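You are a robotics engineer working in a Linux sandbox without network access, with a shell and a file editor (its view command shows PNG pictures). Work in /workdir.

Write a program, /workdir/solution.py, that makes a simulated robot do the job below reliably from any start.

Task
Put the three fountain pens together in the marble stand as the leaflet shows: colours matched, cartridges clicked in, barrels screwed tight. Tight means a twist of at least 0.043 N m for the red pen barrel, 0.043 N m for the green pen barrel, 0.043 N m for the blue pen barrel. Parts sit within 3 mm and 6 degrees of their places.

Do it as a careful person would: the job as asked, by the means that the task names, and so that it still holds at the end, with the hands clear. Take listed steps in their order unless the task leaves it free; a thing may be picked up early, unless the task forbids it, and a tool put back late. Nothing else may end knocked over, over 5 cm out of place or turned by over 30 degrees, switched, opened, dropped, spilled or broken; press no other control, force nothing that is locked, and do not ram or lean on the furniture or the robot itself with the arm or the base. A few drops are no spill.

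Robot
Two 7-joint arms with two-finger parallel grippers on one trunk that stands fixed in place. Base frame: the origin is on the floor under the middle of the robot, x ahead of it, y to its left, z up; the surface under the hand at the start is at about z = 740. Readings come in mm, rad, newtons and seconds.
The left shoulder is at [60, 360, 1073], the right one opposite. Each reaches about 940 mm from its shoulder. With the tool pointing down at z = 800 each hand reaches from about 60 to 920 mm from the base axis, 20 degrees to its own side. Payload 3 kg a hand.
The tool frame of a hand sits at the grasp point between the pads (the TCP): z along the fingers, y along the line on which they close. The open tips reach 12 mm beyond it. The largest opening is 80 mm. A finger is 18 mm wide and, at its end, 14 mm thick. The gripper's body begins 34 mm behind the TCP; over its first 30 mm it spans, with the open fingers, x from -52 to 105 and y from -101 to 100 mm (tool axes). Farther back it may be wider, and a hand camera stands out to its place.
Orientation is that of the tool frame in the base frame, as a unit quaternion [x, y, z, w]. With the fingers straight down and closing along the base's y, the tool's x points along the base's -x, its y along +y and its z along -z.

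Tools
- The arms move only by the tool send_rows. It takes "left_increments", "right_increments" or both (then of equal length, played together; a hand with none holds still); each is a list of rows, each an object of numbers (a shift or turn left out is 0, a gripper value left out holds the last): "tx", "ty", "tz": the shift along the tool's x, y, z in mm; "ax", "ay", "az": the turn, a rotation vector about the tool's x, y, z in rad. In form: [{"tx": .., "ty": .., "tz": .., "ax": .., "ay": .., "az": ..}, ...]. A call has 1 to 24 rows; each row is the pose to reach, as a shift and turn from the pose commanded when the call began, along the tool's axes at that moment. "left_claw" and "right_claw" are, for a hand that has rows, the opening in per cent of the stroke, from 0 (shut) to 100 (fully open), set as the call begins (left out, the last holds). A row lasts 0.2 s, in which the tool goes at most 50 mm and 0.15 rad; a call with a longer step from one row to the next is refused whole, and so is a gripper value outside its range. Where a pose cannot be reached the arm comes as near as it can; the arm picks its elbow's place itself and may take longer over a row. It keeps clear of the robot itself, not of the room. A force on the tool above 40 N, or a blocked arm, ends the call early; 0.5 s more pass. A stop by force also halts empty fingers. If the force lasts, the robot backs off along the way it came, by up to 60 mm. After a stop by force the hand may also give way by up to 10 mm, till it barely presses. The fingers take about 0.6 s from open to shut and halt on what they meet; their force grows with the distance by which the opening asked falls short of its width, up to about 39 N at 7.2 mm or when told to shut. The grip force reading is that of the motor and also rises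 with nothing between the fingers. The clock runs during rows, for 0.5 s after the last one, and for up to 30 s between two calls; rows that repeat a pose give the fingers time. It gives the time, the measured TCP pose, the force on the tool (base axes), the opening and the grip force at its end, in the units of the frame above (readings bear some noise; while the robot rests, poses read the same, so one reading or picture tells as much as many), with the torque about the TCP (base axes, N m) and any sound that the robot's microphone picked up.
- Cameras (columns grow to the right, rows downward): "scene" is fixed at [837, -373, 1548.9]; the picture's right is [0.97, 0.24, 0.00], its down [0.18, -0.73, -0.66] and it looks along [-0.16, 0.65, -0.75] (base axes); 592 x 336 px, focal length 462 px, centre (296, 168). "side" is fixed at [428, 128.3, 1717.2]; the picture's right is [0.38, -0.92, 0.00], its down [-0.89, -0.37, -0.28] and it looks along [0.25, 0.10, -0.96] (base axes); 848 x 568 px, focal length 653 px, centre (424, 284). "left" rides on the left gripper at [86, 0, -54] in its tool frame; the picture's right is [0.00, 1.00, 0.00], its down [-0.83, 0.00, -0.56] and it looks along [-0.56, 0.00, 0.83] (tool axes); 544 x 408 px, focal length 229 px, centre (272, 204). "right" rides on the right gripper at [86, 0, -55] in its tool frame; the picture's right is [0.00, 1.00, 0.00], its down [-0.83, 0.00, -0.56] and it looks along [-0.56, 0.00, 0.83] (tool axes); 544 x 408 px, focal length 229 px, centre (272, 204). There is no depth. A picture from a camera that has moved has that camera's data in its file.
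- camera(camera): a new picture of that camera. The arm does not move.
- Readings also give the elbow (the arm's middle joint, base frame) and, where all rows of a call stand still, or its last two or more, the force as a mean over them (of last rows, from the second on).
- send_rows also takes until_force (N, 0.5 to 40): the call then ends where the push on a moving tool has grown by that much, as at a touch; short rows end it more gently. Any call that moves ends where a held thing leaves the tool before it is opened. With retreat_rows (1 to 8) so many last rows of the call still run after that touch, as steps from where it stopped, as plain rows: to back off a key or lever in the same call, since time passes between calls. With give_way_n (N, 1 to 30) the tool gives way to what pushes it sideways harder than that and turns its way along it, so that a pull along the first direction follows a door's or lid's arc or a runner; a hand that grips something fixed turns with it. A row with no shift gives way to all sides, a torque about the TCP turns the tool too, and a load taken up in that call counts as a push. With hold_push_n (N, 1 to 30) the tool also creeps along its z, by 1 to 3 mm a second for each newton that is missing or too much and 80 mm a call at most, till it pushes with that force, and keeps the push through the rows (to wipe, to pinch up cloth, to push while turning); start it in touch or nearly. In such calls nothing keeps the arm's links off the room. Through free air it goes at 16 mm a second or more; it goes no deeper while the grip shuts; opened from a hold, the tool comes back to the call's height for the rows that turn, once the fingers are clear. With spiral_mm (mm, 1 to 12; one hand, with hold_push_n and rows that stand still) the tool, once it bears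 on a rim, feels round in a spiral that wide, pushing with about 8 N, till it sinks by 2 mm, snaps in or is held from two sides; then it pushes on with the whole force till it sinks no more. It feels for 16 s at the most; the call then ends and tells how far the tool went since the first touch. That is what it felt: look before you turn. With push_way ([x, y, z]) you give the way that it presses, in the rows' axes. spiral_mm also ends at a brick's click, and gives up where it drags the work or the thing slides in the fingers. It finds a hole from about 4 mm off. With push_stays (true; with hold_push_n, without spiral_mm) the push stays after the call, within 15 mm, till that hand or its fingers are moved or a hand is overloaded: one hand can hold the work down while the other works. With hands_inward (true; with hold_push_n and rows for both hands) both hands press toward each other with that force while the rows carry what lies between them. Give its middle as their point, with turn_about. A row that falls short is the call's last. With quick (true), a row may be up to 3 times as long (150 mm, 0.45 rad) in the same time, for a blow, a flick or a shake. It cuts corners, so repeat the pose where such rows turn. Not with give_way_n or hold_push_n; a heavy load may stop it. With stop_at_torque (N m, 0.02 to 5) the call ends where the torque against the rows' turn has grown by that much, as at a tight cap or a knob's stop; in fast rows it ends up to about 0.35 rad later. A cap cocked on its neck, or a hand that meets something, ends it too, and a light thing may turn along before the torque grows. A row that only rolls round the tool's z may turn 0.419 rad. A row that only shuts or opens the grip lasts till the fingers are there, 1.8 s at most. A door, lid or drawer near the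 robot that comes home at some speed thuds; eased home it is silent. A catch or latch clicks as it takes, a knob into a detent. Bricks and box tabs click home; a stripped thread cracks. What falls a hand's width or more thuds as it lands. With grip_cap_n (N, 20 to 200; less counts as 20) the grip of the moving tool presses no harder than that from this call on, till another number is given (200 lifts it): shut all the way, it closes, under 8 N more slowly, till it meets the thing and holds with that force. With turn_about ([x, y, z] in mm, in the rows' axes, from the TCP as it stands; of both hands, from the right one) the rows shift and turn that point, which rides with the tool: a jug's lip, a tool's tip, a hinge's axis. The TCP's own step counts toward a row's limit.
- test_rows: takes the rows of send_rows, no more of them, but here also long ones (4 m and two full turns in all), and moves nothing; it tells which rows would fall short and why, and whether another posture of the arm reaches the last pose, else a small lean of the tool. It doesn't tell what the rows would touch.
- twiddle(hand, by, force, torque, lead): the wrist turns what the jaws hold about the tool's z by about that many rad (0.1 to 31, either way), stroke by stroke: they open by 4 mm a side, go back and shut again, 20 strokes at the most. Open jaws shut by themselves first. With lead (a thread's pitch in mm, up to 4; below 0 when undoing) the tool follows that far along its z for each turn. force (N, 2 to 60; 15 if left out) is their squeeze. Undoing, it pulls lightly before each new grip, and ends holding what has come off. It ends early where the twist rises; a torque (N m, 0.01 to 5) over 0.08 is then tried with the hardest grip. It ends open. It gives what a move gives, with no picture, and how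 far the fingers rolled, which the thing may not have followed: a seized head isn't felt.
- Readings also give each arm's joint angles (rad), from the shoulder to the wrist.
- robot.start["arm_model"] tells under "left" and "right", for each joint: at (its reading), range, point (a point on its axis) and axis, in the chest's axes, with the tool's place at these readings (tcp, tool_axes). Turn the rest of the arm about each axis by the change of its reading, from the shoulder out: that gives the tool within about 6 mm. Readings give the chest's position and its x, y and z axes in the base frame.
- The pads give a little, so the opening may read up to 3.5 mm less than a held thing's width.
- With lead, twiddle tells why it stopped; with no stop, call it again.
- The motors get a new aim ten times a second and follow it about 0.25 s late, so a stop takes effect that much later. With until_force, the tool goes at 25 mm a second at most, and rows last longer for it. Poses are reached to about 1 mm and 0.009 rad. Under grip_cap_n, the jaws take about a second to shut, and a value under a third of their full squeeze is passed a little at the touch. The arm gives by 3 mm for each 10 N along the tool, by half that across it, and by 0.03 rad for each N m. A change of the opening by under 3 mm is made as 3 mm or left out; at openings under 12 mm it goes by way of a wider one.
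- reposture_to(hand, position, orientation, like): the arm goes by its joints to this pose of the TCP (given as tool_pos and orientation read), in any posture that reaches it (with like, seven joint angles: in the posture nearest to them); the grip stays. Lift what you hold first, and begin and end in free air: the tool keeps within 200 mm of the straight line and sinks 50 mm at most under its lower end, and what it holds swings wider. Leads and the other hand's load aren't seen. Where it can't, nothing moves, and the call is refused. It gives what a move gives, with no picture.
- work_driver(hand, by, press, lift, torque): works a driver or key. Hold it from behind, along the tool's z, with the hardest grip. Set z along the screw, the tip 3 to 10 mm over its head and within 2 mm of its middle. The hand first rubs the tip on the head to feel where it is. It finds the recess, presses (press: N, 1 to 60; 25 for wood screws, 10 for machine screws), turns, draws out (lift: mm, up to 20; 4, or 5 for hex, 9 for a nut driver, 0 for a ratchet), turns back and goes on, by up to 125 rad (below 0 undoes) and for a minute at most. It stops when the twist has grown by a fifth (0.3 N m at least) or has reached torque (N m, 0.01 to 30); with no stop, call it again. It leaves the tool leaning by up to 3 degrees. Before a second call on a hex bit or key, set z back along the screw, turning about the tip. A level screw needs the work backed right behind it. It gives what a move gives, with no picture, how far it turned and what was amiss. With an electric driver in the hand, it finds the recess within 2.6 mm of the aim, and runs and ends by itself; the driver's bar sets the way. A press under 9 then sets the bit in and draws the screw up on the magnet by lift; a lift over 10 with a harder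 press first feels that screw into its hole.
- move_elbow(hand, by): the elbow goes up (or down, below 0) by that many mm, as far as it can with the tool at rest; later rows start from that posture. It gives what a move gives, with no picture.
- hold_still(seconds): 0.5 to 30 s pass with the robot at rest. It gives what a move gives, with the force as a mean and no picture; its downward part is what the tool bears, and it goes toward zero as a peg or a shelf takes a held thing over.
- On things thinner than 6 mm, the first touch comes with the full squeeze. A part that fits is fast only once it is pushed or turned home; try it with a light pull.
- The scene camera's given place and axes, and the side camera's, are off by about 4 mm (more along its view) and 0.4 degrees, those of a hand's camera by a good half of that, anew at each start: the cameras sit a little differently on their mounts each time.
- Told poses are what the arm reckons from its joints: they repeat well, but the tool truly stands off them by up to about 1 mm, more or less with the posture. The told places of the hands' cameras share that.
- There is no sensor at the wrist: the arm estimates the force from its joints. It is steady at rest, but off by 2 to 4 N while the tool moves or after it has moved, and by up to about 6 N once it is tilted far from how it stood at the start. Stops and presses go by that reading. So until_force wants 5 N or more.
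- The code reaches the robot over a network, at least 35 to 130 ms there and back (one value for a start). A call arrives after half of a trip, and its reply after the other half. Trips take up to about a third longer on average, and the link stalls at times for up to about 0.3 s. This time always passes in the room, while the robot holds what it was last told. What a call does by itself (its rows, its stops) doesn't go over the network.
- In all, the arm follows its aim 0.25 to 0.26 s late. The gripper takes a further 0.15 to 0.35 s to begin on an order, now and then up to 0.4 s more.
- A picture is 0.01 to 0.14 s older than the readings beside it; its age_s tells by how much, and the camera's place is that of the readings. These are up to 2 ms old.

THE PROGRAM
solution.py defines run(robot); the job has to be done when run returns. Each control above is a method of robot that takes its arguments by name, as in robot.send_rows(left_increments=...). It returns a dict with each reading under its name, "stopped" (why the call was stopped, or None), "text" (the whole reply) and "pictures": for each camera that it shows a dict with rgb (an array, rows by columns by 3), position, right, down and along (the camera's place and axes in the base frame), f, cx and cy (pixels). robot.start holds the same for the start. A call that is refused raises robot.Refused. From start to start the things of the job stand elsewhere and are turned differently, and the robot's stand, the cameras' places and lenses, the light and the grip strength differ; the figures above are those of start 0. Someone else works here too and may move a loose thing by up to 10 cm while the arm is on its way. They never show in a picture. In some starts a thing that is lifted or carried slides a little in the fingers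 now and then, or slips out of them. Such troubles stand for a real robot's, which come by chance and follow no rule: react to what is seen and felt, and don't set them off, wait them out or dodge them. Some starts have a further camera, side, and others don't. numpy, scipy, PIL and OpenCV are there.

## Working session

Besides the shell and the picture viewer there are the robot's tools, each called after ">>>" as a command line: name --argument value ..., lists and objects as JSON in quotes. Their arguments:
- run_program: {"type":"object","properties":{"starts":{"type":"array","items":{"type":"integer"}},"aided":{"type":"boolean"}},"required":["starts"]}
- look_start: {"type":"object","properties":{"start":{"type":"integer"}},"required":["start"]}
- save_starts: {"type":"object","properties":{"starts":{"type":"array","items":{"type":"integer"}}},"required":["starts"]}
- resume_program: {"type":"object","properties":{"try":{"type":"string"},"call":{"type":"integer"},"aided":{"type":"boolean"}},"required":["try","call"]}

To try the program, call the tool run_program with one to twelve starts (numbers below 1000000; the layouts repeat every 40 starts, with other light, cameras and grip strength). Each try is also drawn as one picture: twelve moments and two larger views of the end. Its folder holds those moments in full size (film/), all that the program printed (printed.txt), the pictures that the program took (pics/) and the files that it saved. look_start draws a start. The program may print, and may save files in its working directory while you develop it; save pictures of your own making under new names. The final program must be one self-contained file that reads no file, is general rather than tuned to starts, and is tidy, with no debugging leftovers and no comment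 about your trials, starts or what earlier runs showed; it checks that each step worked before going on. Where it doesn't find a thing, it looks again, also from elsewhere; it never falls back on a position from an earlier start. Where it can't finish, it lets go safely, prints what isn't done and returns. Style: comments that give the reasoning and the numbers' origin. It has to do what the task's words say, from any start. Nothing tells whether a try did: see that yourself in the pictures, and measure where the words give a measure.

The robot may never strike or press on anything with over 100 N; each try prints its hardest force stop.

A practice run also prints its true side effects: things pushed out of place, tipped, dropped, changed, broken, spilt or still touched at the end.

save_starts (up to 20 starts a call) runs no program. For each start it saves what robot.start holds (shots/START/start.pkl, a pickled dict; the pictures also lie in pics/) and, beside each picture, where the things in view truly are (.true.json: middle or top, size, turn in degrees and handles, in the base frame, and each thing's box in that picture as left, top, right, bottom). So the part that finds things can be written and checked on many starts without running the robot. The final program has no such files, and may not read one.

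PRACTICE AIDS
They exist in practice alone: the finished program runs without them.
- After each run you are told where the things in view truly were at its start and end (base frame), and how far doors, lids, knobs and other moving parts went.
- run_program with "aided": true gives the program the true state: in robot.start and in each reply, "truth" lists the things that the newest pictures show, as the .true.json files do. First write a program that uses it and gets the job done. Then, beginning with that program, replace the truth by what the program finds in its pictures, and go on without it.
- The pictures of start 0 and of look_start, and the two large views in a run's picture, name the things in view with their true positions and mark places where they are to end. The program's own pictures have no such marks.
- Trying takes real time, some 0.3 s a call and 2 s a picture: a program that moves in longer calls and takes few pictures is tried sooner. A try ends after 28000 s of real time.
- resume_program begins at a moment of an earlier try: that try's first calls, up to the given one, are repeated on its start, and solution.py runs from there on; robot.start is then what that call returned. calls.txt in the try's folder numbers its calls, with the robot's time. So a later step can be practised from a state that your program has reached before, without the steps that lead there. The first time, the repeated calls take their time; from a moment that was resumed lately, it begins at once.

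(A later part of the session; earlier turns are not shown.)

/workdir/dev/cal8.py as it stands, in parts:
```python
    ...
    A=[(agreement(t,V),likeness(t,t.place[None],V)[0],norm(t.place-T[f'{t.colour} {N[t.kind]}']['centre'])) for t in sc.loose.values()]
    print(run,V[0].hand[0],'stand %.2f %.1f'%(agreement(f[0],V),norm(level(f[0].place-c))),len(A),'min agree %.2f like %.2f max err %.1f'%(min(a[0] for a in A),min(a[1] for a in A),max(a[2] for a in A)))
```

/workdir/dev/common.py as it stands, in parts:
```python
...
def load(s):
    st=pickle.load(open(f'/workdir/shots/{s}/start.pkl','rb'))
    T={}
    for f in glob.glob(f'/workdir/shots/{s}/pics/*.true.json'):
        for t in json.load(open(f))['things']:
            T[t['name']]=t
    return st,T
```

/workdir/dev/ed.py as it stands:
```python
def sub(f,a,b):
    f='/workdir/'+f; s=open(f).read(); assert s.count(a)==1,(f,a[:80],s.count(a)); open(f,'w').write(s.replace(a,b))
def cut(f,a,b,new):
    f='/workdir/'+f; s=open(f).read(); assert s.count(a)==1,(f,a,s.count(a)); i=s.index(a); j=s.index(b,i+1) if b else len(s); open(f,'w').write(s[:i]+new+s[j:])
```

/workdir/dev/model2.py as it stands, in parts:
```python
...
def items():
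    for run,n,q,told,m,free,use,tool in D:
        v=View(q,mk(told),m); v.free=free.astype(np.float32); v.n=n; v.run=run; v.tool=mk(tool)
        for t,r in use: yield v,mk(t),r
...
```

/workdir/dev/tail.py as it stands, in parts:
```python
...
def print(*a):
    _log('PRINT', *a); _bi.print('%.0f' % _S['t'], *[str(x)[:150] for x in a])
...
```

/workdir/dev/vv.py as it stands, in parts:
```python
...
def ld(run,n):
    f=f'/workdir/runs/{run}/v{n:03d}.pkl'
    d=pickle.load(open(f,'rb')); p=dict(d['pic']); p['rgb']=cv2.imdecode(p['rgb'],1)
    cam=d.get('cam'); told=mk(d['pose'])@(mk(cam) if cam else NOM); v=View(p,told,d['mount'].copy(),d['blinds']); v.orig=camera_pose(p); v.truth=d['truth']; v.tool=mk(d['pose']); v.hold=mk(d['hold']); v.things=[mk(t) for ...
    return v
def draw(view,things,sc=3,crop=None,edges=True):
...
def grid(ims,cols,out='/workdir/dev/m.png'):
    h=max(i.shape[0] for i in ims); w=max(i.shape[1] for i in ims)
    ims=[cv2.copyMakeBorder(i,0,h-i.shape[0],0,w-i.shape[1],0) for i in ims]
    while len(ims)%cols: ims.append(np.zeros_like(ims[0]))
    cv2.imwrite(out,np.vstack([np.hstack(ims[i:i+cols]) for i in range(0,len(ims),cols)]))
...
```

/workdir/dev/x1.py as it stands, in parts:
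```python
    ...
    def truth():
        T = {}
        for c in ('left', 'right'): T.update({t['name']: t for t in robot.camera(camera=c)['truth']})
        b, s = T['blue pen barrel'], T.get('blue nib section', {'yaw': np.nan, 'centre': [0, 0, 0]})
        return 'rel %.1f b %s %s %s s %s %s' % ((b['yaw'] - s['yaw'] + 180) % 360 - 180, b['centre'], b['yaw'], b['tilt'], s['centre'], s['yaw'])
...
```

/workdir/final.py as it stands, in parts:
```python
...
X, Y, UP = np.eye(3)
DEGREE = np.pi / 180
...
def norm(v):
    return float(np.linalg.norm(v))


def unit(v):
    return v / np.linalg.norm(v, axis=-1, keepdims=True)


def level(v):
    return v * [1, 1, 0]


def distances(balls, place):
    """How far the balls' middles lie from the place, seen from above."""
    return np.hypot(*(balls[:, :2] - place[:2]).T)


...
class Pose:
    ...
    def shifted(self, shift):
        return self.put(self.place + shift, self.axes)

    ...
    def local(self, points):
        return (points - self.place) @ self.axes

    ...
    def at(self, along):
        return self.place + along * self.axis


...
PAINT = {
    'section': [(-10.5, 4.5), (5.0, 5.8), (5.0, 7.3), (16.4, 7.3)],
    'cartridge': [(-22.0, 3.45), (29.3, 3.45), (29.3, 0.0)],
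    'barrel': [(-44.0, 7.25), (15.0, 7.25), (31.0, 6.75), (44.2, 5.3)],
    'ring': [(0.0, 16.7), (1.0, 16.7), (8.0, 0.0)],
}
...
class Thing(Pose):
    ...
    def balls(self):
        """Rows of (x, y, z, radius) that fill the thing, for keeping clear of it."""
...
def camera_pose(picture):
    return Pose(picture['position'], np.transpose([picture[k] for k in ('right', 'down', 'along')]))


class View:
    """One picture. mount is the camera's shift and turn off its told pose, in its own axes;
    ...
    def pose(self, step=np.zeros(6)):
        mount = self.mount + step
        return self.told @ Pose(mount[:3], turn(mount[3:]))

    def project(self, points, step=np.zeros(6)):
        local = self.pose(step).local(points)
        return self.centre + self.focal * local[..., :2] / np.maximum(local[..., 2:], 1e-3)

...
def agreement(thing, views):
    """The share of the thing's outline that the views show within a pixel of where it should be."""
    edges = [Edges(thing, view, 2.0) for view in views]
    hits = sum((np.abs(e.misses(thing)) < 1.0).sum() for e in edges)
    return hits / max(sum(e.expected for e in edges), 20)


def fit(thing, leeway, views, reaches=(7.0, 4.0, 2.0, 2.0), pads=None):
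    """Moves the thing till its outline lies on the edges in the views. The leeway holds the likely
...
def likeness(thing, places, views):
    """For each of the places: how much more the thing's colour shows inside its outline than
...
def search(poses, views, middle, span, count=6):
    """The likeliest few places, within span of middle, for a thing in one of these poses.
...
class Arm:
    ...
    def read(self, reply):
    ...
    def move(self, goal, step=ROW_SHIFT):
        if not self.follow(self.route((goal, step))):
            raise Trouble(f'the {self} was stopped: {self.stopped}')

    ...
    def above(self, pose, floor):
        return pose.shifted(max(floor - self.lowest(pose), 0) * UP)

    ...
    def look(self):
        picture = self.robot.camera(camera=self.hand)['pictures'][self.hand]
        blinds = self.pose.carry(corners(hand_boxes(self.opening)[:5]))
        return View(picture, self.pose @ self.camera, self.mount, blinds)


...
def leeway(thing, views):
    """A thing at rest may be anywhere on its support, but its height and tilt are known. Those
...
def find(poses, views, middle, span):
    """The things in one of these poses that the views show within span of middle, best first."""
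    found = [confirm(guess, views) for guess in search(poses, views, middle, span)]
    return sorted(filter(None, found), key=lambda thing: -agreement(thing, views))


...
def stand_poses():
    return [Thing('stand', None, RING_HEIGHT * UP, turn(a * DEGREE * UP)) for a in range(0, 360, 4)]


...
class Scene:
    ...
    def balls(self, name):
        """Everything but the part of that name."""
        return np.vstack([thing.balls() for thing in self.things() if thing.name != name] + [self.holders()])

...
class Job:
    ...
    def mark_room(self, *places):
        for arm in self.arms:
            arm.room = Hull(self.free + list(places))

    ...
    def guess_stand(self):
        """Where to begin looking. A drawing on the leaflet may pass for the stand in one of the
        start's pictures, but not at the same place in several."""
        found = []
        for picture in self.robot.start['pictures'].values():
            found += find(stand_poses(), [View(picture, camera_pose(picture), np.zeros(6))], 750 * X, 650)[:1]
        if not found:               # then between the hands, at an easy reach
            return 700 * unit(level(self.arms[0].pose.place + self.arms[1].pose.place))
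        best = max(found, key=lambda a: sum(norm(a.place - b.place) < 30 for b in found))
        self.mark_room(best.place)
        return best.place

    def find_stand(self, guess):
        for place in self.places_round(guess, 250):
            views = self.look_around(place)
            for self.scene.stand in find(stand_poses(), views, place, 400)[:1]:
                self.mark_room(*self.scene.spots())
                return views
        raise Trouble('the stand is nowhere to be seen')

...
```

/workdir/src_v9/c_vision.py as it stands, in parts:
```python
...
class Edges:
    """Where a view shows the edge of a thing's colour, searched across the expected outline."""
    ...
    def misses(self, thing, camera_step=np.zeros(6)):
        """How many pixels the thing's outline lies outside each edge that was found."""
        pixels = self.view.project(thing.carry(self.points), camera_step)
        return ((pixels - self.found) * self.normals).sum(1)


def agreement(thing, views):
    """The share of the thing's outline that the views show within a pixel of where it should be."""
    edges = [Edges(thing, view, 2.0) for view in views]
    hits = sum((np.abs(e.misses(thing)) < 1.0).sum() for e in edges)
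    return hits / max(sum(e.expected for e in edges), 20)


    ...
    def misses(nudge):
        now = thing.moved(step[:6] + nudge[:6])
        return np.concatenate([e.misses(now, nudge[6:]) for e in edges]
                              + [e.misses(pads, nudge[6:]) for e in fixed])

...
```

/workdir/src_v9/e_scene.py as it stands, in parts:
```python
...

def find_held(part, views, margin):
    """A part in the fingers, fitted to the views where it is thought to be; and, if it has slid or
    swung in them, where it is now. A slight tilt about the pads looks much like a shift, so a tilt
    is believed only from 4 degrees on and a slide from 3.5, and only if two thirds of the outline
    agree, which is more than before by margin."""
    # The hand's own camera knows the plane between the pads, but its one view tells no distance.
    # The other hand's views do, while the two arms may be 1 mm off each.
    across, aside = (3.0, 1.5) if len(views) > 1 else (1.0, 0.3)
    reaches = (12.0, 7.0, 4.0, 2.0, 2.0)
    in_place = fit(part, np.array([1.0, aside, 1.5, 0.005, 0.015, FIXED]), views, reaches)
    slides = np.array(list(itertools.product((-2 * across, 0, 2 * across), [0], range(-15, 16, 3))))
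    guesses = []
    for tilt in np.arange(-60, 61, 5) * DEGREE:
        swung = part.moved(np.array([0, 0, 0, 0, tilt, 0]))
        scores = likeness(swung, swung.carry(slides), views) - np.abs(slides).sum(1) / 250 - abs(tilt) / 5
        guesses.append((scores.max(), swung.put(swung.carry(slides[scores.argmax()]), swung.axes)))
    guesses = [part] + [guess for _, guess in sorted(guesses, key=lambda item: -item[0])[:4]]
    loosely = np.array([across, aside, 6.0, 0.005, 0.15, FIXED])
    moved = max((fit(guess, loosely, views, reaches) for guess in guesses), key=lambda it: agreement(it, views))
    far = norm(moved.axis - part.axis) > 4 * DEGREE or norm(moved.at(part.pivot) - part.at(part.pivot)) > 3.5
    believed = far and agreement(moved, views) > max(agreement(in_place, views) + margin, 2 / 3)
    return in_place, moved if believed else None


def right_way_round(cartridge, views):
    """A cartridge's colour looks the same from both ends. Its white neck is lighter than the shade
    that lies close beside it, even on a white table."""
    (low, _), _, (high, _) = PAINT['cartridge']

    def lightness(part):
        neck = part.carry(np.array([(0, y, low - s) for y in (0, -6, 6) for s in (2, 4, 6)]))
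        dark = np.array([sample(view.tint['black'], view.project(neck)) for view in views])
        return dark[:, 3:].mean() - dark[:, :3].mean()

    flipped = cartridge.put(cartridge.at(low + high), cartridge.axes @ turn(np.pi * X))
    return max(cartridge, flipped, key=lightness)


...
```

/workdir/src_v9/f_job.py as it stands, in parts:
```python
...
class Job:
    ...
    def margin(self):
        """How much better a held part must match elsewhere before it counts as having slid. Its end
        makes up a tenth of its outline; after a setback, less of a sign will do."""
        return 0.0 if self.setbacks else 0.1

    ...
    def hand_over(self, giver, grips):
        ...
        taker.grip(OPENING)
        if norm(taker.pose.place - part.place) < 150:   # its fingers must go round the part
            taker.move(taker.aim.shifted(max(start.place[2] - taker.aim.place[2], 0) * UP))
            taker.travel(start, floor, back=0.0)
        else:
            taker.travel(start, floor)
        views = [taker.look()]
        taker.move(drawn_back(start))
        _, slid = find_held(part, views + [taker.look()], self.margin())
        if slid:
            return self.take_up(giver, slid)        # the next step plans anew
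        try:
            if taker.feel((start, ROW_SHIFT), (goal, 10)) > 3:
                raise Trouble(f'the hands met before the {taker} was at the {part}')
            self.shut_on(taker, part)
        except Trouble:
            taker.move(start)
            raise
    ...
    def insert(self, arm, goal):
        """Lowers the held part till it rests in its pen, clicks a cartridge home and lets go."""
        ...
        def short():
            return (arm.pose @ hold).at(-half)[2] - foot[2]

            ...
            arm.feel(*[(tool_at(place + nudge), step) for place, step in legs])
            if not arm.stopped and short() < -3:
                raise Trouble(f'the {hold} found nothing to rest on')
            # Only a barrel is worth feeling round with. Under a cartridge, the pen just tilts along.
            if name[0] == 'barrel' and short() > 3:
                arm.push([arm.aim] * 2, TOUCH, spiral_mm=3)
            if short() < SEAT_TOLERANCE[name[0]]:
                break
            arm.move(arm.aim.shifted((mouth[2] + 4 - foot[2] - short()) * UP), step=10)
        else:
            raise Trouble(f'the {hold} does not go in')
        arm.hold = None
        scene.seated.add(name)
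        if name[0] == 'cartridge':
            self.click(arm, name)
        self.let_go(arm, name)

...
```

```bash
cd /workdir && grep -n "red cartridge\|cartridge, red" runs/041_start3003/log.txt | cut -c1-170 | tail -12; n=$(grep -n "click left hand \[cartridge, red" runs/041_start3003/log.txt | cut -d: -f1); sed -n "$((n-8)),$((n+9))p" runs/041_start3003/log.txt | sed 's/elb [-0-9.]* q4 [0-9.]*//' | cut -c1-200; echo; grep -h "  mouth" runs/04*/log.txt runs/038*/log.txt | sed 's/.*off \[//; s/\]//' | awk '{d=sqrt($1*$1+$2*$2); k=int($3); if(d>2.5) printf "%s:%.1f ",k,d; n++} END{print "\n" n}'
```

```text
333: 359.4 #221   confirm OK red cartridge@[584.5 182.  774.8]/[ -0.   0. 100.] moved [-1.   0.3 -0. ] a 0.96 l 0.99 
336: 363.9 #223   confirm OK red cartridge@[584.7 181.6 774.3]/[  0.   1. 100.] moved [ 0.2 -0.4  0.1] a 0.97 l 0.99 
339: 366.8 #225   took red cartridge@[ 5.3  0.  27.1]/[-22.  -0. -98.]
344: 370.9 #228   held [v55] red cartridge@[777.5 208.3 926.4]/[  0.   0. 100.] off [-0.5 -0.1  0.9] agree 0.96 
349: 374.3 #230   held [v56] red cartridge@[778.7 207.9 865.4]/[ -1.  -0. 100.] off [-0.1  0.   0.5] agree 0.96 
353: 377.8 #231 click left hand [cartridge, red]
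357: 382.4 #234 let_go left hand [cartridge, red]
360: 383.8 #236   confirm OK red cartridge@[778.  208.3 845.8]/[  1.  -0. 100.] moved [0.4 0.1 0.4] a 0.93 l 0.89 
605: 756.8 #433   confirm OK red cartridge@[777.5 204.3 844.8]/[ -1.  -8. 100.] moved [-0.6 -3.8 -0.4] a 0.90 l 1.00 
610: 759.5 #435   confirm OK red cartridge@[777.8 204.3 844.8]/[ -0.  -9. 100.] moved [-0.2 -4.3 -0.4] a 0.85 l 0.86 
642: 904.3 #462   confirm OK red cartridge@[778.  213.  844.9]/[ -1.   8. 100.] moved [-0.6  3.6 -0.4] a 0.94 l 0.97 
647: 907.1 #464   confirm OK red cartridge@[777.7 213.1 844.9]/[ 0. 10. 99.] moved [ 0.   4.8 -0.4] a 0.85 l 0.82 
 370.9 #228   confirm OK red section@[778.2 208.3 796.4]/[  0.  -0. 100.] moved [ 0. -0.  0.] a 0.19 l 0.89 
 370.9 #228   mouth [778.2 208.3 827.3] off [  0.  -0. -18.]
 374.3 #229       l send [3, 8.0] [777.8 207.9 892.4] z[ 23.   0. -97.] x[-97.   0. -23.] F [0.8 1.9 0.4] Mz -0.09 w 6.0 
 374.3 #230    look left v56
 374.3 #230   held [v56] red cartridge@[778.7 207.9 865.4]/[ -1.  -0. 100.] off [-0.1  0.   0.5] agree 0.96 
 374.3 #230   confirm OK red section@[777.5 208.  796.6]/[  0.  -1. 100.] moved [ 0.  -0.3  0.2] a 0.40 l 1.00 
 374.3 #230   mouth [777.6 207.7 827.4] off [  0.1  -0.6 -18. ]
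 377.8 #231       l send [14, 8.0] [777.8 208.1 873.8] z[ 22.  -0. -98.] x[-98.  -0. -22.] F [ 0.3  2.2 -0.6] Mz -0.02 w 6.0  stopped in row 14 (left hand): the force on the tool changed by as much as
 377.8 #231 click left hand [cartridge, red]
 379.7 #232       l send [7, 12] [778.4 208.2 873.4] z[ 23.  -0. -97.] x[-97.  -0. -23.] F [ 0.9  2.3 10.8] Mz -0.03 w 6.0 
 381.7 #233       l send [7, 22] [778.7 207.9 871.8] z[ 23.  -0. -97.] x[-97.  -0. -23.] F [ 0.4  2.8 21.5] Mz 0.05 w 6.2  heard: snap
 382.4 #234       l send [1] [777.5 208.3 871.7] z[ 22.  -0. -97.] x[-97.  -0. -22.] F [0.9 1.9 3.7] Mz 0.0 w 6.2 
 382.4 #234 let_go left hand [cartridge, red]
 383.8 #235       l send [1, 32.5] [777.4 208.5 871.7] z[ 22.  -0. -97.] x[-97.  -0. -22.] F [ 0.3  2.1 -0.6] Mz 0.01 w 26.2 
 383.8 #236    look left v57
 383.8 #236   confirm OK red cartridge@[778.  208.3 845.8]/[  1.  -0. 100.] moved [0.4 0.1 0.4] a 0.93 l 0.89 
 384.6 #237       l send [1] [776.3 208.5 906.5] z[ 22.  -0. -97.] x[-97.  -0. -22.] F [-0.4  1.6 -1.3] Mz -0.13 w 26.2 
 384.6 #237 pick [barrel, blue]

13:6.3 13:7.0 13:6.0 13:7.8 13:3.5 13:5.1 
469
```

```bash
cd /workdir && cat > /tmp/d4.py <<'EOF'
import re
exec(open('/workdir/dev/vv.py').read().split("if __name__")[0])
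run=sys.argv[1]; name=tuple(sys.argv[2].split(',')); 
log=open(f'/workdir/runs/{run}/log.txt').read()
for n in range(int(sys.argv[3]),int(sys.argv[4])):
    v=ld(run,n); t=[x for x in v.things if x.name==name][0]
    f=fit(t,leeway(t,[v]),[v],(12.,7,4,2,2))
    print(n,re.search(r'(\S+) #\d+ +look \w+ v%d\n'%n,log)[1],(f.axis*100).round(),'%.2f'%agreement(f,[v]))
EOF
python3 /tmp/d4.py 041_start3003 cartridge,red 57 79; grep -n " pick \| screw \| insert \|plan_stroke" runs/041_start3003/log.txt | awk '$2>380 && $2<760' | cut -c1-220
```

```text
57 383.8 [  1.  -0. 100.] 0.93
58 389.2 [  0.   0. 100.] 0.00
59 391.9 [  0.   0. 100.] 0.00
60 400.3 [  0.  -0. 100.] 0.96
61 401.7 [ -0.  -0. 100.] 0.99
62 410.1 [  0.   0. 100.] 0.00
63 415.6 [  0.   0. 100.] 0.00
64 417.2 [  0.   0. 100.] 0.00
65 419.3 [  0.   0. 100.] 0.00
66 560.5 [  0.   0. 100.] 0.00
67 566.0 [  0.   0. 100.] 0.98
68 569.6 [ -0.   0. 100.] 0.96
69 577.4 [ -1.   0. 100.] 0.96
70 580.0 [ -1.   0. 100.] 0.94
71 588.4 [  0.  -1. 100.] 0.93
72 594.1 [ -0.  -0. 100.] 0.91
73 595.7 [ -0.  -1. 100.] 0.93
74 597.9 [ -0.  -1. 100.] 0.90
75 739.5 [ -9.   0. 100.] 0.94
76 745.6 [ -1.   3. 100.] 0.88
77 749.2 [  0.   0. 100.] 0.00
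78 756.8 [ -1.  -9. 100.] 0.90
362: 384.6 #237 pick [barrel, blue]
375: 397.4 #245 insert left hand [820.5 336.8 890.9] z[ 20.   5. -98.] x[-95. -25. -20.]
394: 411.2 #255 screw [barrel, blue]
395: 411.2 #255   -> plan_stroke [left hand, [[ 0.   0.  27.4] z[   0.    0. -100.] x[-26. -97.   0.], [ 0.   0.  27.4] z[   0.    0. -100.] x[-38. -92.   0.], [ 0.   0.  27.4] z[   0.    0. -100.] x[-50. -87.   0.], [ 0
475: 561.6 #330 pick [barrel, green]
488: 575.3 #338 insert left hand [799.5 272.6 890.9] z[   0.    0. -100.] x[-100.    0.   -0.]
506: 589.4 #347 screw [barrel, green]
507: 589.4 #347   -> plan_stroke [left hand, [[ 0.   0.  27.4] z[   0.    0. -100.] x[-26. -97.   0.], [ 0.   0.  27.4] z[   0.    0. -100.] x[-38. -92.   0.], [ 0.   0.  27.4] z[   0.    0. -100.] x[-50. -87.   0.], [ 0
587: 740.5 #422 pick [barrel, red]
601: 755.0 #431 insert left hand [777.7 208.7 890.2] z[  -0.    0. -100.] x[-100.    0.    0.]
```

```bash
cd /workdir && grep -H "  mouth" runs/0[234]*/log.txt | grep " off " | sed 's/runs\///; s/\/log.txt:/ /' | awk '{s=$0; sub(/.*off \[/,"",s); sub(/\]/,"",s); split(s,a," "); d=sqrt(a[1]^2+a[2]^2); if(d>3) print $1,$2,$3,s}' | head -40; grep -h "  mouth" runs/0[234]*/log.txt | grep -c " off "; grep -h "confirm .. .* barrel@.* 86[0-9]" runs/0[34]*/log.txt | sed 's/.*\]\/\[//; s/\].*//' | awk '{d=sqrt($1^2+$2^2); h[int(d)]++} END{for(k in h) print k, h[k]}' | sort -n | tr '\n' ';'
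```

```text
020_start12 788.7 #516  1.5  4.6 13. 
020_start12 791.3 #519 -1.8 -4.3 13. 
020_start7 561.5 #504  2.8  1.1 13. 
033_start1007 413.6 #237  3.2  1.2 13. 
034_start1011 642.2 #355 -2.9 -0.9 13. 
035_start1113 641.0 #369  2.8 -1.2 13. 
037_start1121 849.5 #496  4.4 -5.5 13. 
037_start1121 853.0 #498 -5.7 -0.9 13. 
038_start2004 576.0 #337  0.2  3.5 13. 
038_start2004 578.6 #339 -4.   3.2 13. 
041_start3003 756.8 #433 -1.  -6.2 13. 
041_start3003 759.5 #435 -0.4 -7.  13. 
041_start3003 904.3 #462 -1.1  5.9 13. 
041_start3003 907.1 #464  0.1  7.8 13. 
1489
0 53;1 171;2 118;3 70;4 19;5 9;6 3;
```

```bash
cd /workdir && cp src/e_scene.py /tmp/e_old.py && cat > /tmp/e3.py <<'EOF'
import sys; sys.path.insert(0,'dev')
from ed import *
C,E,F='src/c_vision.py','src/e_scene.py','src/f_job.py'
sub(C,'''def agreement(thing, views):
    """The share of the thing's outline that the views show within a pixel of where it should be."""
    edges = [Edges(thing, view, 2.0) for view in views]
    hits = sum((np.abs(e.misses(thing)) < 1.0).sum() for e in edges)
''','''def agreement(thing, views, up_to=np.inf):
    """The share of the thing's outline that the views show within a pixel of where it should be,
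    counting only what lies no higher on its axis than up_to."""
    edges = [Edges(thing, view, 2.0) for view in views]
    hits = sum(((np.abs(e.misses(thing)) < 1.0) & (e.points[:, 2] <= up_to)).sum() for e in edges)
''')
cut(E,'''    moved = max((fit(guess, loosely''','''    return in_place, moved if believed''','''    # Glare along its flanks makes a part look thinner, as if it leant away. Its lower end, about
    # an eighth of the outline, is free of that: it must not match worse, and it counts if better.
    fits = [in_place] + [fit(guess, loosely, views, reaches) for guess in guesses]
    ends = np.array([agreement(seen, views, PAINT[part.kind][0][0]) for seen in fits])
    scores = np.array([agreement(seen, views) for seen in fits])
    best = np.argmax(scores * (ends > ends[0] - 0.03))
    moved, needed = fits[best], 0.5 if ends[best] > ends[0] + 0.07 else 2 / 3
    far = norm(moved.axis - part.axis) > 4 * DEGREE or norm(moved.at(part.pivot) - part.at(part.pivot)) > 3.5
    believed = far and scores[best] > max(scores[0] + margin, needed)
''')
sub(F,'''            arm.move(arm.aim.shifted((mouth[2] + 4 - foot[2] - short()) * UP), step=10)
''','''            arm.move(arm.aim.shifted((mouth[2] + 8 - foot[2] - short()) * UP), step=10)
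            mouth = self.mouth(name, arm.look())
''')
EOF
python3 /tmp/e3.py; sed -n 36,68p src/e_scene.py
cat > /tmp/d5.py <<'EOF'
import re
exec(open('/workdir/dev/vv.py').read().split("if __name__")[0])
old=open('/tmp/e_old.py').read(); old=old[old.index('def find_held'):old.index('def right_way_round')].replace('find_held','old_held'); exec(old)
k=0;tot=0
for f in sorted(glob.glob('/workdir/runs/0[34]*/log.txt')):
    run=f.split('/')[-2]
    if run<'036': continue
    for l in open(f):
        m=re.search(r'held \[(v[\d, v]+)\].* agree (\S+)',l)
        if not m: continue
        k+=1
        if k%2!=int(sys.argv[1]): continue
        if 'SLID' not in l and float(m[2])>0.8: continue
        V=[ld(run,int(n)) for n in re.findall(r'\d+',m[1])]; v=V[0]
        part=v.tool@v.hold if len(V)==1 else v.other
        if part is None: continue
        tot+=1
        a,b=find_held(part,V,0.1); _,c=old_held(part,V,0.1)
        if (b is None)==(c is None) and (b is None or norm(b.place-c.place)<1): continue
        x=v.truth.get(f"{part.colour} {dict(section='nib section',cartridge='ink cartridge',barrel='pen barrel')[part.kind]}")
        d=lambda t: t and '%s tilt %.0f a %.2f e %.2f'%(part.local(t.place).round(1),np.degrees(part.axes[:,0]@t.axis),agreement(t,V),agreement(t,V,PAINT[t.kind][0][0]))+(' err %.1f'%norm(t.place-x['centre']) if x else '')
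        print(run[:3],run[9:],m[1],part.kind[:3],'| in',d(a),'| old',d(c),'| new',d(b),flush=True)
print('checked',tot)
EOF
(timeout 560 python3 /tmp/d5.py 0 > /tmp/o0.txt & timeout 560 python3 /tmp/d5.py 1 > /tmp/o1.txt; wait); sort /tmp/o0.txt /tmp/o1.txt
```

```text
def find_held(part, views, margin):
    """A part in the fingers, fitted to the views where it is thought to be; and, if it has slid or
    swung in them, where it is now. A slight tilt about the pads looks much like a shift, so a tilt
    is believed only from 4 degrees on and a slide from 3.5, and only if two thirds of the outline
    agree, which is more than before by margin."""
    # The hand's own camera knows the plane between the pads, but its one view tells no distance.
    # The other hand's views do, while the two arms may be 1 mm off each.
    across, aside = (3.0, 1.5) if len(views) > 1 else (1.0, 0.3)
    reaches = (12.0, 7.0, 4.0, 2.0, 2.0)
    in_place = fit(part, np.array([1.0, aside, 1.5, 0.005, 0.015, FIXED]), views, reaches)
    slides = np.array(list(itertools.product((-2 * across, 0, 2 * across), [0], range(-15, 16, 3))))
    guesses = []
    for tilt in np.arange(-60, 61, 5) * DEGREE:
        swung = part.moved(np.array([0, 0, 0, 0, tilt, 0]))
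        scores = likeness(swung, swung.carry(slides), views) - np.abs(slides).sum(1) / 250 - abs(tilt) / 5
        guesses.append((scores.max(), swung.put(swung.carry(slides[scores.argmax()]), swung.axes)))
    guesses = [part] + [guess for _, guess in sorted(guesses, key=lambda item: -item[0])[:4]]
    loosely = np.array([across, aside, 6.0, 0.005, 0.15, FIXED])
    # Glare along its flanks makes a part look thinner, as if it leant away. Its lower end, about
    # an eighth of the outline, is free of that: it must not match worse, and it counts if better.
    fits = [in_place] + [fit(guess, loosely, views, reaches) for guess in guesses]
    ends = np.array([agreement(seen, views, PAINT[part.kind][0][0]) for seen in fits])
    scores = np.array([agreement(seen, views) for seen in fits])
    best = np.argmax(scores * (ends > ends[0] - 0.03))
    moved, needed = fits[best], 0.5 if ends[best] > ends[0] + 0.07 else 2 / 3
    far = norm(moved.axis - part.axis) > 4 * DEGREE or norm(moved.at(part.pivot) - part.at(part.pivot)) > 3.5
    believed = far and scores[best] > max(scores[0] + margin, needed)
    return in_place, moved if believed else None


def right_way_round(cartridge, views):
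    """A cartridge's colour looks the same from both ends. Its white neck is lighter than the shade
036 1116 v28 sec | in [-0.4  0.  -0.7] tilt 0 a 0.49 e 0.22 err 2.6 | old [ 3.7 -0.  -6.7] tilt -10 a 0.85 e 0.18 err 9.0 | new None
036 1117 v45 sec | in [ 0.8 -0.1  0.2] tilt -1 a 0.49 e 0.02 err 3.6 | old None | new [1.4 0.  1. ] tilt -4 a 0.65 e 0.20 err 3.7
036 1117 v50 sec | in [ 0.3 -0.1 -1.1] tilt -1 a 0.42 e 0.00 err 4.8 | old None | new [ 1.3  0.1 -0.6] tilt -4 a 0.64 e 0.20 err 4.3
036 1127 v16 sec | in [-0.3  0.   3.7] tilt 0 a 0.62 e 0.25 err 2.1 | old [-2.5  0.   4.2] tilt 6 a 0.77 e 0.21 err 0.4 | new None
037 1119 v14, v15 sec | in [-0.2 -0.5 -0. ] tilt 0 a 0.31 e 0.01 | old None | new [-0.9 -0.3  3.4] tilt 11 a 0.51 e 0.11
037 1119 v26, v27 sec | in [-0.7 -0.7  1. ] tilt -0 a 0.35 e 0.00 | old None | new [-1.6 -0.5  4.6] tilt 11 a 0.53 e 0.12
038 2009 v97 bar | in [ 0.4 -0.4 -0.7] tilt 0 a 0.39 e 0.12 | old [ 4.3 -0.4  2.1] tilt -9 a 0.81 e 0.05 | new None
041 3009 v112 bar | in [ 0.3  0.2 -4. ] tilt -1 a 0.68 e 0.09 | old [ 6.2 -0.3 -2.4] tilt -10 a 0.81 e 0.03 | new None
041 3009 v113 bar | in [-1.7 -0.2  0.7] tilt 1 a 0.39 e 0.01 | old None | new [-5.2 -0.2 -1.7] tilt 10 a 0.63 e 0.12
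041 3009 v96 bar | in [ 0.2  0.  -0.3] tilt -0 a 0.61 e 0.11 | old [ 3.9 -0.4  2.2] tilt -8 a 0.78 e 0.04 | new None
041 3009 v97 bar | in [-1.7 -0.1  0.6] tilt 1 a 0.30 e 0.02 | old None | new [-5.4 -0.1 -0.4] tilt 7 a 0.58 e 0.13
041 3009 v98 bar | in [-1.6 -0.1  0.5] tilt 1 a 0.35 e 0.02 | old None | new [-5.2 -0.2 -5.2] tilt 5 a 0.63 e 0.10
checked 221
checked 238
```

```bash
cd /workdir && cat > /tmp/e4.py <<'EOF'
import sys; sys.path.insert(0,'dev')
from ed import *
E='src/e_scene.py'
cut(E,'''    # Glare along its flanks''','''    far = norm(moved.axis''','''    # Glare along its flanks makes a part look thinner, as if it leant away. Its lower end, a tenth
    # of the outline or more, is free of that: it must not match much worse. Where no other hand can
    # hide it, it also makes up for flanks that match poorly.
    fits = [in_place] + [fit(guess, loosely, views, reaches) for guess in guesses]
    ends = np.array([agreement(seen, views, PAINT[part.kind][0][0]) for seen in fits])
    scores = np.array([agreement(seen, views) for seen in fits])
    best = np.argmax(scores * (ends >= 0.6 * ends[0] - 0.01))
    moved, needed = fits[best], 1 / 2 if len(views) == 1 and ends[best] > ends[0] + 0.07 else 2 / 3
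''')
EOF
python3 /tmp/e4.py; (timeout 560 python3 /tmp/d5.py 0 > /tmp/o0.txt & timeout 560 python3 /tmp/d5.py 1 > /tmp/o1.txt; wait); sort /tmp/o0.txt /tmp/o1.txt | cut -c1-170; echo; awk '$1>=200 && $1<=350' runs/041_start3020/log.txt | grep "held\|took\|hand_over\|insert" | cut -c1-190; grep -c look runs/041_start3001/log.txt; grep "seek\|examine\|have" runs/041_start3001/log.txt | cut -c1-110 | head -24
```

```text
036 1117 v45 sec | in [ 0.8 -0.1  0.2] tilt -1 a 0.49 e 0.02 err 3.6 | old None | new [1.4 0.  1. ] tilt -4 a 0.65 e 0.20 err 3.7
036 1117 v50 sec | in [ 0.3 -0.1 -1.1] tilt -1 a 0.42 e 0.00 err 4.8 | old None | new [ 1.3  0.1 -0.6] tilt -4 a 0.64 e 0.20 err 4.3
038 2009 v97 bar | in [ 0.4 -0.4 -0.7] tilt 0 a 0.39 e 0.12 | old [ 4.3 -0.4  2.1] tilt -9 a 0.81 e 0.05 | new None
041 3009 v112 bar | in [ 0.3  0.2 -4. ] tilt -1 a 0.68 e 0.09 | old [ 6.2 -0.3 -2.4] tilt -10 a 0.81 e 0.03 | new None
041 3009 v113 bar | in [-1.7 -0.2  0.7] tilt 1 a 0.39 e 0.01 | old None | new [-5.2 -0.2 -1.7] tilt 10 a 0.63 e 0.12
041 3009 v96 bar | in [ 0.2  0.  -0.3] tilt -0 a 0.61 e 0.11 | old [ 3.9 -0.4  2.2] tilt -8 a 0.78 e 0.04 | new None
041 3009 v97 bar | in [-1.7 -0.1  0.6] tilt 1 a 0.30 e 0.02 | old None | new [-5.4 -0.1 -0.4] tilt 7 a 0.58 e 0.13
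041 3009 v98 bar | in [-1.6 -0.1  0.5] tilt 1 a 0.35 e 0.02 | old None | new [-5.2 -0.2 -5.2] tilt 5 a 0.63 e 0.10
checked 221
checked 238

 229.3 #137   took red section@[9.9 0.  2.9]/[-100.    0.   -1.]
 231.1 #138 hand_over left hand [[-11.00, 1.57], [-13.00, 1.57], [-15.00, 1.57], [10.00, 1.57]..9]
 246.0 #148   held [v36, v37] red section@[ 640.2  120.1 1009.8]/[ -0.  -0. 100.] off [-0.1  0.4  0.5] agree 0.70  SLID [-3.2  0.4  2.2] [18.  0. 98.] agree 0.81 
 246.0 #148   took red section@[ 7.7  0.  -0.4]/[-98.   0.  17.]
 246.0 #148 hand_over left hand [[-11.00, 1.57], [-13.00, 1.57], [-15.00, 1.57], [10.00, 1.57]..9]
 262.0 #158   held [v38, v39] red section@[ 639.8   79.2 1008.9]/[  0.   1. 100.] off [0.2 0.2 0.4] agree 0.43 
 268.7 #160   took red section@[-0.3  0.  33.3]/[   0.    0. -100.]
 271.0 #162 hand_over right hand [[16.10, 0.00], [18.10, 0.00], [30.00, 0.00], [32.00, 0.00]..11]
 275.6 #168   held [v40, v41] red section@[ 639.2   79.  1007.6]/[  0.   1. 100.] off [-0.6  0.2 -1. ] agree 0.94 
 282.3 #170   took red section@[10.2  0.   3.3]/[-100.    0.   -0.]
 284.4 #172 hand_over left hand [[-11.00, 1.57], [-13.00, 1.57], [-15.00, 1.57], [10.00, 1.57]..9]
 298.8 #182   held [v42, v43] red section@[ 640.5  119.6 1008.9]/[  0.   0. 100.] off [-0.1  0.5  0.2] agree 0.66 
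 305.5 #184   took red section@[-10.7   0.    3.5]/[-100.    0.    0.]
 307.7 #186 hand_over right hand [[16.10, 0.00], [18.10, 0.00], [30.00, 0.00], [32.00, 0.00]..11]
 315.8 #194   held [v44, v45] red section@[ 640.3  120.2 1007.8]/[  0.   1. 100.] off [ 0.7  0.3 -0.9] agree 0.28 
 322.7 #196   took red section@[ 0.4  0.  19.5]/[  -0.    0. -100.]
 324.6 #198 insert left hand [791.4 306.3 816.7] z[   0.    0. -100.] x[-100.    0.   -0.]
 334.6 #204   held [v46] red section@[790.3 306.1 897.5]/[ -0.  -0. 100.] off [-0.5 -0.1 -2.7] agree 0.36  SLID [ 3.2  0.  -1.9] [-19.  -0.  98.] agree 0.82 
 334.6 #204   took red section@[-2.8  0.  21.4]/[ 19.  -0. -98.]
 334.6 #204 insert left hand [790.2 305.3 818.7] z[ 13.  13. -98.] x[69. 69. 19.]
 339.3 #207   held [v47] red section@[791.3 306.3 900.1]/[  0.  -0. 100.] off [-0.  -0.1  0.1] agree 0.82 
 342.6 #209   held [v48] red section@[791.  306.1 840.7]/[  1.   0. 100.] off [ 0.3 -0.  -0.2] agree 0.61 
99
  53.6 #37   have stand@[737.  250.8 762.6]/[ -0.   0. 100.]   
  53.6 #37   have green barrel@[715.3  67.9 805.1]/[ -0.   0. 100.] found  
  53.6 #37   have blue barrel@[732.7  19.9 805.1]/[ -0.   0. 100.] found  
  53.6 #37   have red cartridge@[685.3  -2.4 775.1]/[ -0.   0. 100.] found  
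  53.6 #37   have blue cartridge@[668.5  50.8 775.1]/[ -0.   0. 100.] found  
  53.6 #37   have red section@[627.7 165.2 761.4]/[100.  -2.  -0.] found  
  53.6 #37   have green section@[631.7 265.  761.4]/[100.  -2.  -0.] found  
  53.6 #37   have blue section@[629.7 214.8 761.4]/[100.  -4.   0.] found  
  53.6 #37 seek [cartridge, green]
  66.1 #44   have green cartridge@[702.7 -43.4 775.1]/[  0.   0. 100.] found  
  66.1 #44 seek [barrel, red]
  76.0 #51   have red barrel@[749.1 -25.5 805.1]/[  1.   0. 100.] found  
  76.0 #51 examine red section@[627.7 165.2 761.4]/[100.  -2.  -0.]
  88.1 #58   have red section@[627.8 165.  761.4]/[100.  -3.   0.] found  
 166.0 #104 examine green section@[631.7 265.  761.4]/[100.  -2.  -0.]
 176.8 #111   have green section@[632.2 264.3 761.4]/[100.  -5.   0.] found  
 252.5 #157 examine blue section@[629.7 214.8 761.4]/[100.  -4.   0.]
 262.1 #163   have blue section@[629.9 214.1 761.5]/[100.  -5.   0.] found  
```

```bash
cd /workdir && python3 - <<'EOF'
exec(open('dev/vv.py').read().split("if __name__")[0])
ims=[]
for n in (36,38,44,46):
    v=ld('041_start3020',n); t=v.other or v.tool@v.hold
    c=v.project(t.place).astype(int); ims.append(draw(v,[t],4,(c[0]-38,c[1]-50,c[0]+38,c[1]+50)))
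grid(ims,4)
EOF
head -c 1500 runs/041_start3001/log.txt | grep -v "repo \[" | cut -c1-150; awk '$1<54' runs/041_start3001/log.txt | grep -v "repo \[\|send \[" | cut -c1-100 | head -24 | tr '\n' ';' | sed 's/  */ /g'
```

```text
   0.0 #0 survey
  11.4 #5    look left v1
  13.6 #7    look left v2
  18.7 #10    look left v3
  21.5 #12    look left v4
  23.8 #14    look left v5
 0.0 #0 survey; 11.4 #5 look left v1; 13.6 #7 look left v2; 18.7 #10 look left v3; 21.5 #12 look left v4; 23.8 #14 look left v5; 28.0 #17 look left v6; 30.6 #19 look left v7; 32.7 #21 look left v8; 36.8 #24 look left v9; 39.4 #26 look left v10; 41.6 #28 look left v11; 45.8 #31 look left v12; 45.8 #31 calibrate left hand; 48.6 #33 look left v13; 51.1 #35 look left v14; 53.6 #37 look left v15; 53.6 #37 mount [-1. 2. 2.6] [-1.7 0.3 1.7]; 53.6 #37 have stand@[737. 250.8 762.6]/[ -0. 0. 100.] ; 53.6 #37 have green barrel@[715.3 67.9 805.1]/[ -0. 0. 100.] found ; 53.6 #37 have blue barrel@[732.7 19.9 805.1]/[ -0. 0. 100.] found ; 53.6 #37 have red cartridge@[685.3 -2.4 775.1]/[ -0. 0. 100.] found ; 53.6 #37 have blue cartridge@[668.5 50.8 775.1]/[ -0. 0. 100.] found ; 53.6 #37 have red section@[627.7 165.2 761.4]/[100. -2. -0.] found ;
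```

View /workdir/dev/m.png

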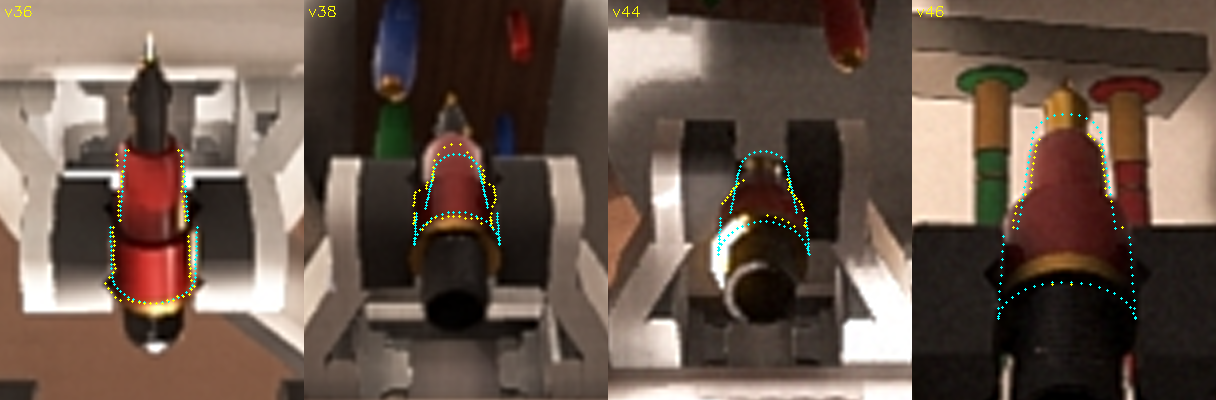

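```bash
cd /workdir && cat > /tmp/e5.py <<'EOF'
import sys; sys.path.insert(0,'dev')
from ed import *
F='src/f_job.py'
sub(F,'''        _, slid = find_held(part, views + [taker.look()], self.margin())
''','''        # The giver's fingers cover some of the part, so it takes a clearer sign.
        _, slid = find_held(part, views + [taker.look()], 1.5 * self.margin())
''')
EOF
python3 /tmp/e5.py; sh dev/build.sh; grep "repo \[" runs/041_start3001/log.txt | head -24 | cut -c1-75; ls runs/041_start3001/pics | head -5; python3 - <<'EOF'
exec(open('dev/vv.py').read().split("if __name__")[0])
ims=[cv2.resize(cv2.imread(f),(400,300)) for f in sorted(glob.glob('runs/041_start3001/pics/000_*.png'))]
ims+=[cv2.resize(draw(ld('041_start3001',n),[],1),(400,300)) for n in (1,2,3,4,7,10)]
grid(ims,3)
EOF
```

```text
1782 final.py
   6.1 #1       r repo [] [ 432.2 -441.8 1061.1] z[   1.   -0. -100.] x[-10
   7.5 #2       r repo [] [ 449.8 -299.6 1083.1] z[   1.    0. -100.] x[-10
   9.7 #3       l repo [] [ 672.4  400.  1057.1] z[  -0.   -3. -100.] x[-10
  11.4 #4       l repo [] [ 788.7  396.9 1050.8] z[   0.   -1. -100.] x[-10
  13.6 #6       l repo [] [ 789.   396.6 1010.8] z[  -0.    0. -100.] x[-53
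  15.9 #8       l repo [] [ 788.3  396.7 1011.1] z[  -0.    0. -100.] x[-10
  18.7 #9       l repo [] [ 788.6  396.5 1011. ] z[   0.    0. -100.] x[-62
  21.5 #11       l repo [] [ 783.5  263.4 1050.9] z[   0.    0. -100.] x[-9
  23.8 #13       l repo [] [ 783.6  263.5 1011.2] z[  -0.    0. -100.] x[-6
  25.9 #15       l repo [] [ 783.2  263.1 1010.5] z[  -0.   -0. -100.] x[-9
  28.0 #16       l repo [] [ 784.   263.6 1011.3] z[  -0.   -0. -100.] x[-4
  30.6 #18       l repo [] [ 704.2  374.4 1051.1] z[   1.    0. -100.] x[-9
  32.7 #20       l repo [] [ 724.8  429.7 1011.2] z[   0.    0. -100.] x[-3
  34.8 #22       l repo [] [ 719.5  415.4 1010.7] z[   0.   -0. -100.] x[-9
  36.8 #23       l repo [] [ 714.   401.6 1010.3] z[  -0.   -0. -100.] x[-7
  39.4 #25       l repo [] [ 790.3  348.5 1050.5] z[  -0.    0. -100.] x[-1
  41.6 #27       l repo [] [ 790.6  349.3 1011. ] z[   0.    0. -100.] x[-5
  43.7 #29       l repo [] [ 790.5  348.9 1010.6] z[  -0.    0. -100.] x[-1
  45.8 #30       l repo [] [ 790.2  348.5 1010.9] z[  -0.    0. -100.] x[-5
  48.6 #32       l repo [] [707.9 255.5 905.6] z[   0.    0. -100.] x[-19. 
  51.1 #34       l repo [] [708.5 255.2 891.2] z[  -0.    0. -100.] x[-99. 
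  53.6 #36       l repo [] [708.2 255.7 906.7] z[  -0.    0. -100.] x[-49. 
  58.6 #38       l repo [] [691.5 151.8 906.6] z[  -0.    0. -100.] x[-95. 
  61.0 #39       l repo [] [673.8  47.7 905.8] z[  -0.    0. -100.] x[13. 9
000_left.json
000_left.png
000_right.json
000_right.png
000_scene.json
```

View /workdir/dev/m.png

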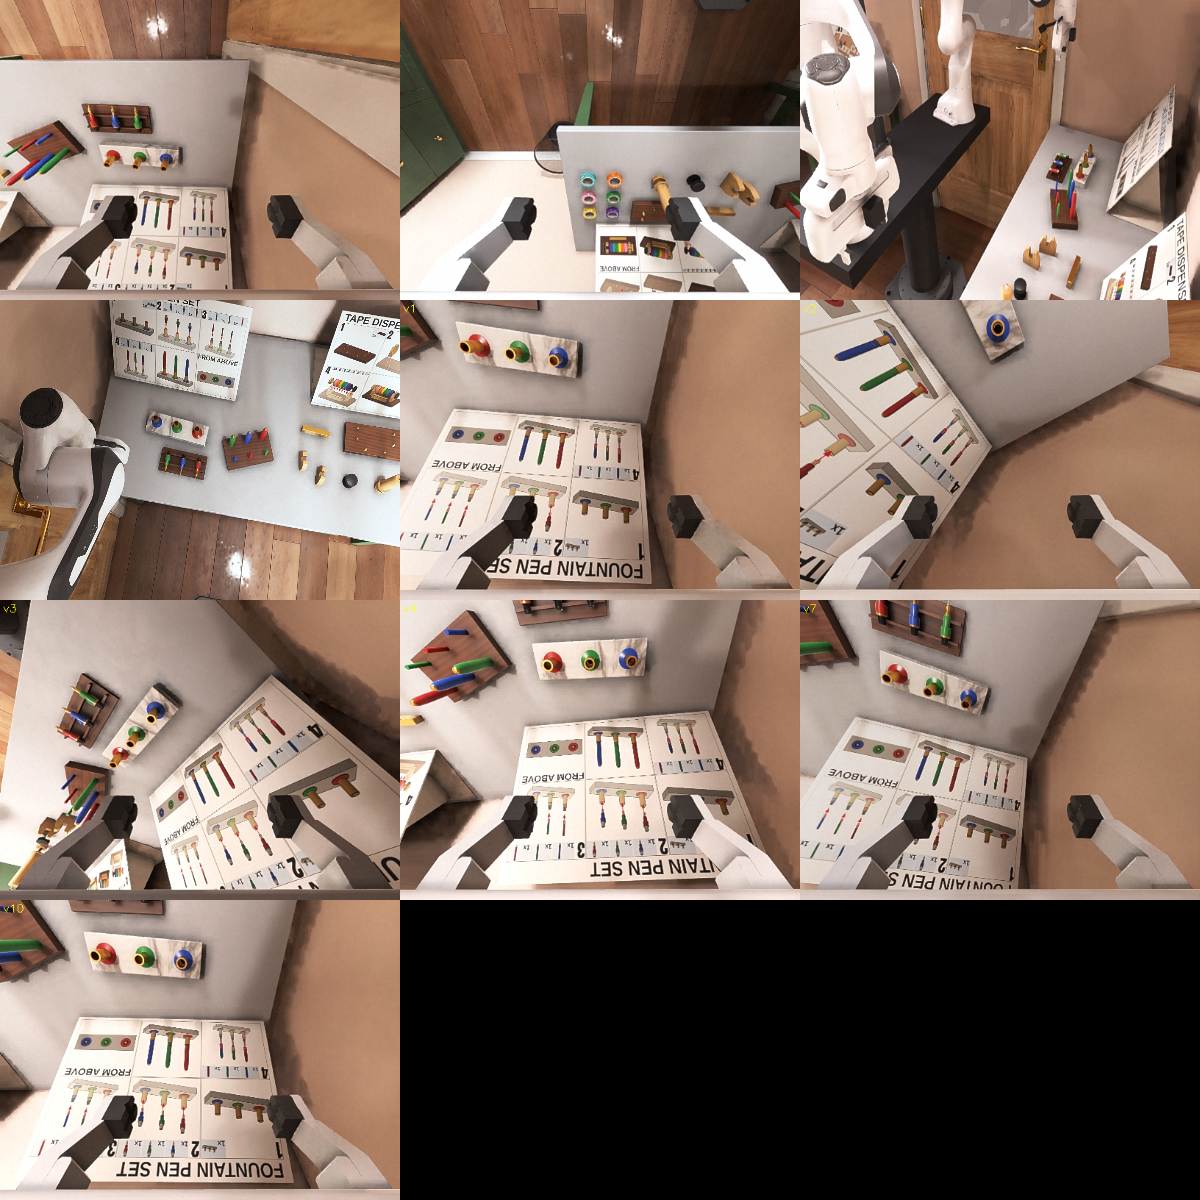

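```bash
cd /workdir && cat > /tmp/d6.py <<'EOF'
import json
exec(open('/workdir/dev/vv.py').read().split("if __name__")[0])
def pics(run):
    out={}
    for f in sorted(glob.glob(f'{run}/pics/000_*.png')):
        j=json.load(open(f[:-4]+'.json')); j['rgb']=cv2.imread(f)[...,::-1]; out[f.split('_')[-1][:-4]]=j
    return out
if __name__=='__main__':
  for k,p in pics('runs/041_start3001').items():
    if k=='left': print(p.keys())
    v=View(p,camera_pose(p),np.zeros(6))
    for g in search(stand_poses(),[v],750*X,650):
        s=fit(g,leeway(g,[v]),[v]); print(k,g.place,'l %.2f'%likeness(g,g.place[None],[v])[0],s.place,'a %.2f'%agreement(s,[v]),'l %.2f'%likeness(s,s.place[None],[v])[0])
EOF
python3 /tmp/d6.py
```

```text
dict_keys(['position', 'right', 'down', 'along', 'f', 'cx', 'cy', 'age_s', 'rgb'])
left [735.  250.  762.5] l 0.68 [734.68 251.59 762.65] a 0.77 l 0.72
left [1302.5  422.5  762.5] l 0.28 [1298.75  421.88  762.35] a 0.82 l 0.21
left [720.  237.5 762.5] l 0.25 [720.43 233.55 762.54] a 0.19 l 0.17
left [725.  250.  762.5] l 0.24 [734.62 251.62 762.71] a 0.77 l 0.72
left [720.  265.  762.5] l 0.21 [734.46 251.72 762.83] a 0.77 l 0.72
left [772.5 -35.  762.5] l 0.20 [772.19 -37.1  762.54] a 0.19 l 0.23
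side [740.  252.5 762.5] l 0.71 [738.49 252.73 762.56] a 0.77 l 0.69
side [730.  252.5 762.5] l 0.25 [738.46 252.72 762.59] a 0.77 l 0.69
side [722.5 265.  762.5] l 0.22 [724.13 266.88 762.55] a 0.15 l 0.22
```

```bash
cd /workdir && cat > /tmp/e6.py <<'EOF'
import sys; sys.path.insert(0,'dev')
from ed import *
F='src/f_job.py'
cut(F,'''        """Where to begin looking.''','''    def find_stand''','''        """Where to begin looking. A drawing on the leaflet may pass for the stand in one of the
        start's pictures, but it is paler, and not at the same place in several."""
        places, votes = [], []
        for picture in self.robot.start['pictures'].values():
            views = [View(picture, camera_pose(picture), np.zeros(6))]
            for stand in find(stand_poses(), views, 750 * X, 650):
                places.append(stand.place)
                votes.append(likeness(stand, stand.place[None], views)[0])
        if not places:              # then between the hands, at an easy reach
            return 700 * unit(level(self.arms[0].pose.place + self.arms[1].pose.place))
        best = max(places, key=lambda place: np.dot(votes, distances(np.array(places), place) < 30))
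        self.mark_room(best)
        return best

''')
sub('src/a_head.py','''def distances(balls, place):
    """How far the balls' middles lie from the place, seen from above."""
    return np.hypot(*(balls[:, :2] - place[:2]).T)''','''def distances(points, place):
    """How far each of the points lies from the place, seen from above."""
    return np.hypot(*(points[:, :2] - place[:2]).T)''')
EOF
python3 /tmp/e6.py; sh dev/build.sh; cat > /tmp/d7.py <<'EOF'
import json,glob,sys
sys.path.insert(0,'/workdir/dev')
from common import load
exec(open('/workdir/final.py').read())
def pics(run):
    out={}
    for f in sorted(glob.glob(f'{run}/pics/000_*.png')):
        j=json.load(open(f[:-4]+'.json')); j['rgb']=cv2.imread(f)[...,::-1]; out[f.split('_')[-1][:-4]]=j
    return out
seen=set(); n=0
for run in sorted(glob.glob('/workdir/runs/*_start*')):
    s=int(run.split('start')[-1])
    if s in seen or s%2!=int(sys.argv[1]): continue
    seen.add(s); st,T=load(s%40)
    class R: start=st; Refused=ValueError
    j=Job(R); P=pics(run)
    if not P: continue
    R.start=dict(st,pictures=P); g=j.guess_stand(); n+=1
    if 'marble pen stand' not in T: print(s,'no truth',g.round()); continue
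    e=norm(level(g-T['marble pen stand']['centre']))
    if e>15: print(s,list(P),g.round(),round(e),flush=True)
print('n',n)
EOF
(timeout 560 python3 /tmp/d7.py 0 > /tmp/o0.txt & timeout 560 python3 /tmp/d7.py 1 > /tmp/o1.txt; wait); cat /tmp/o0.txt /tmp/o1.txt
```

```text
1785 final.py
n 49
n 52
```

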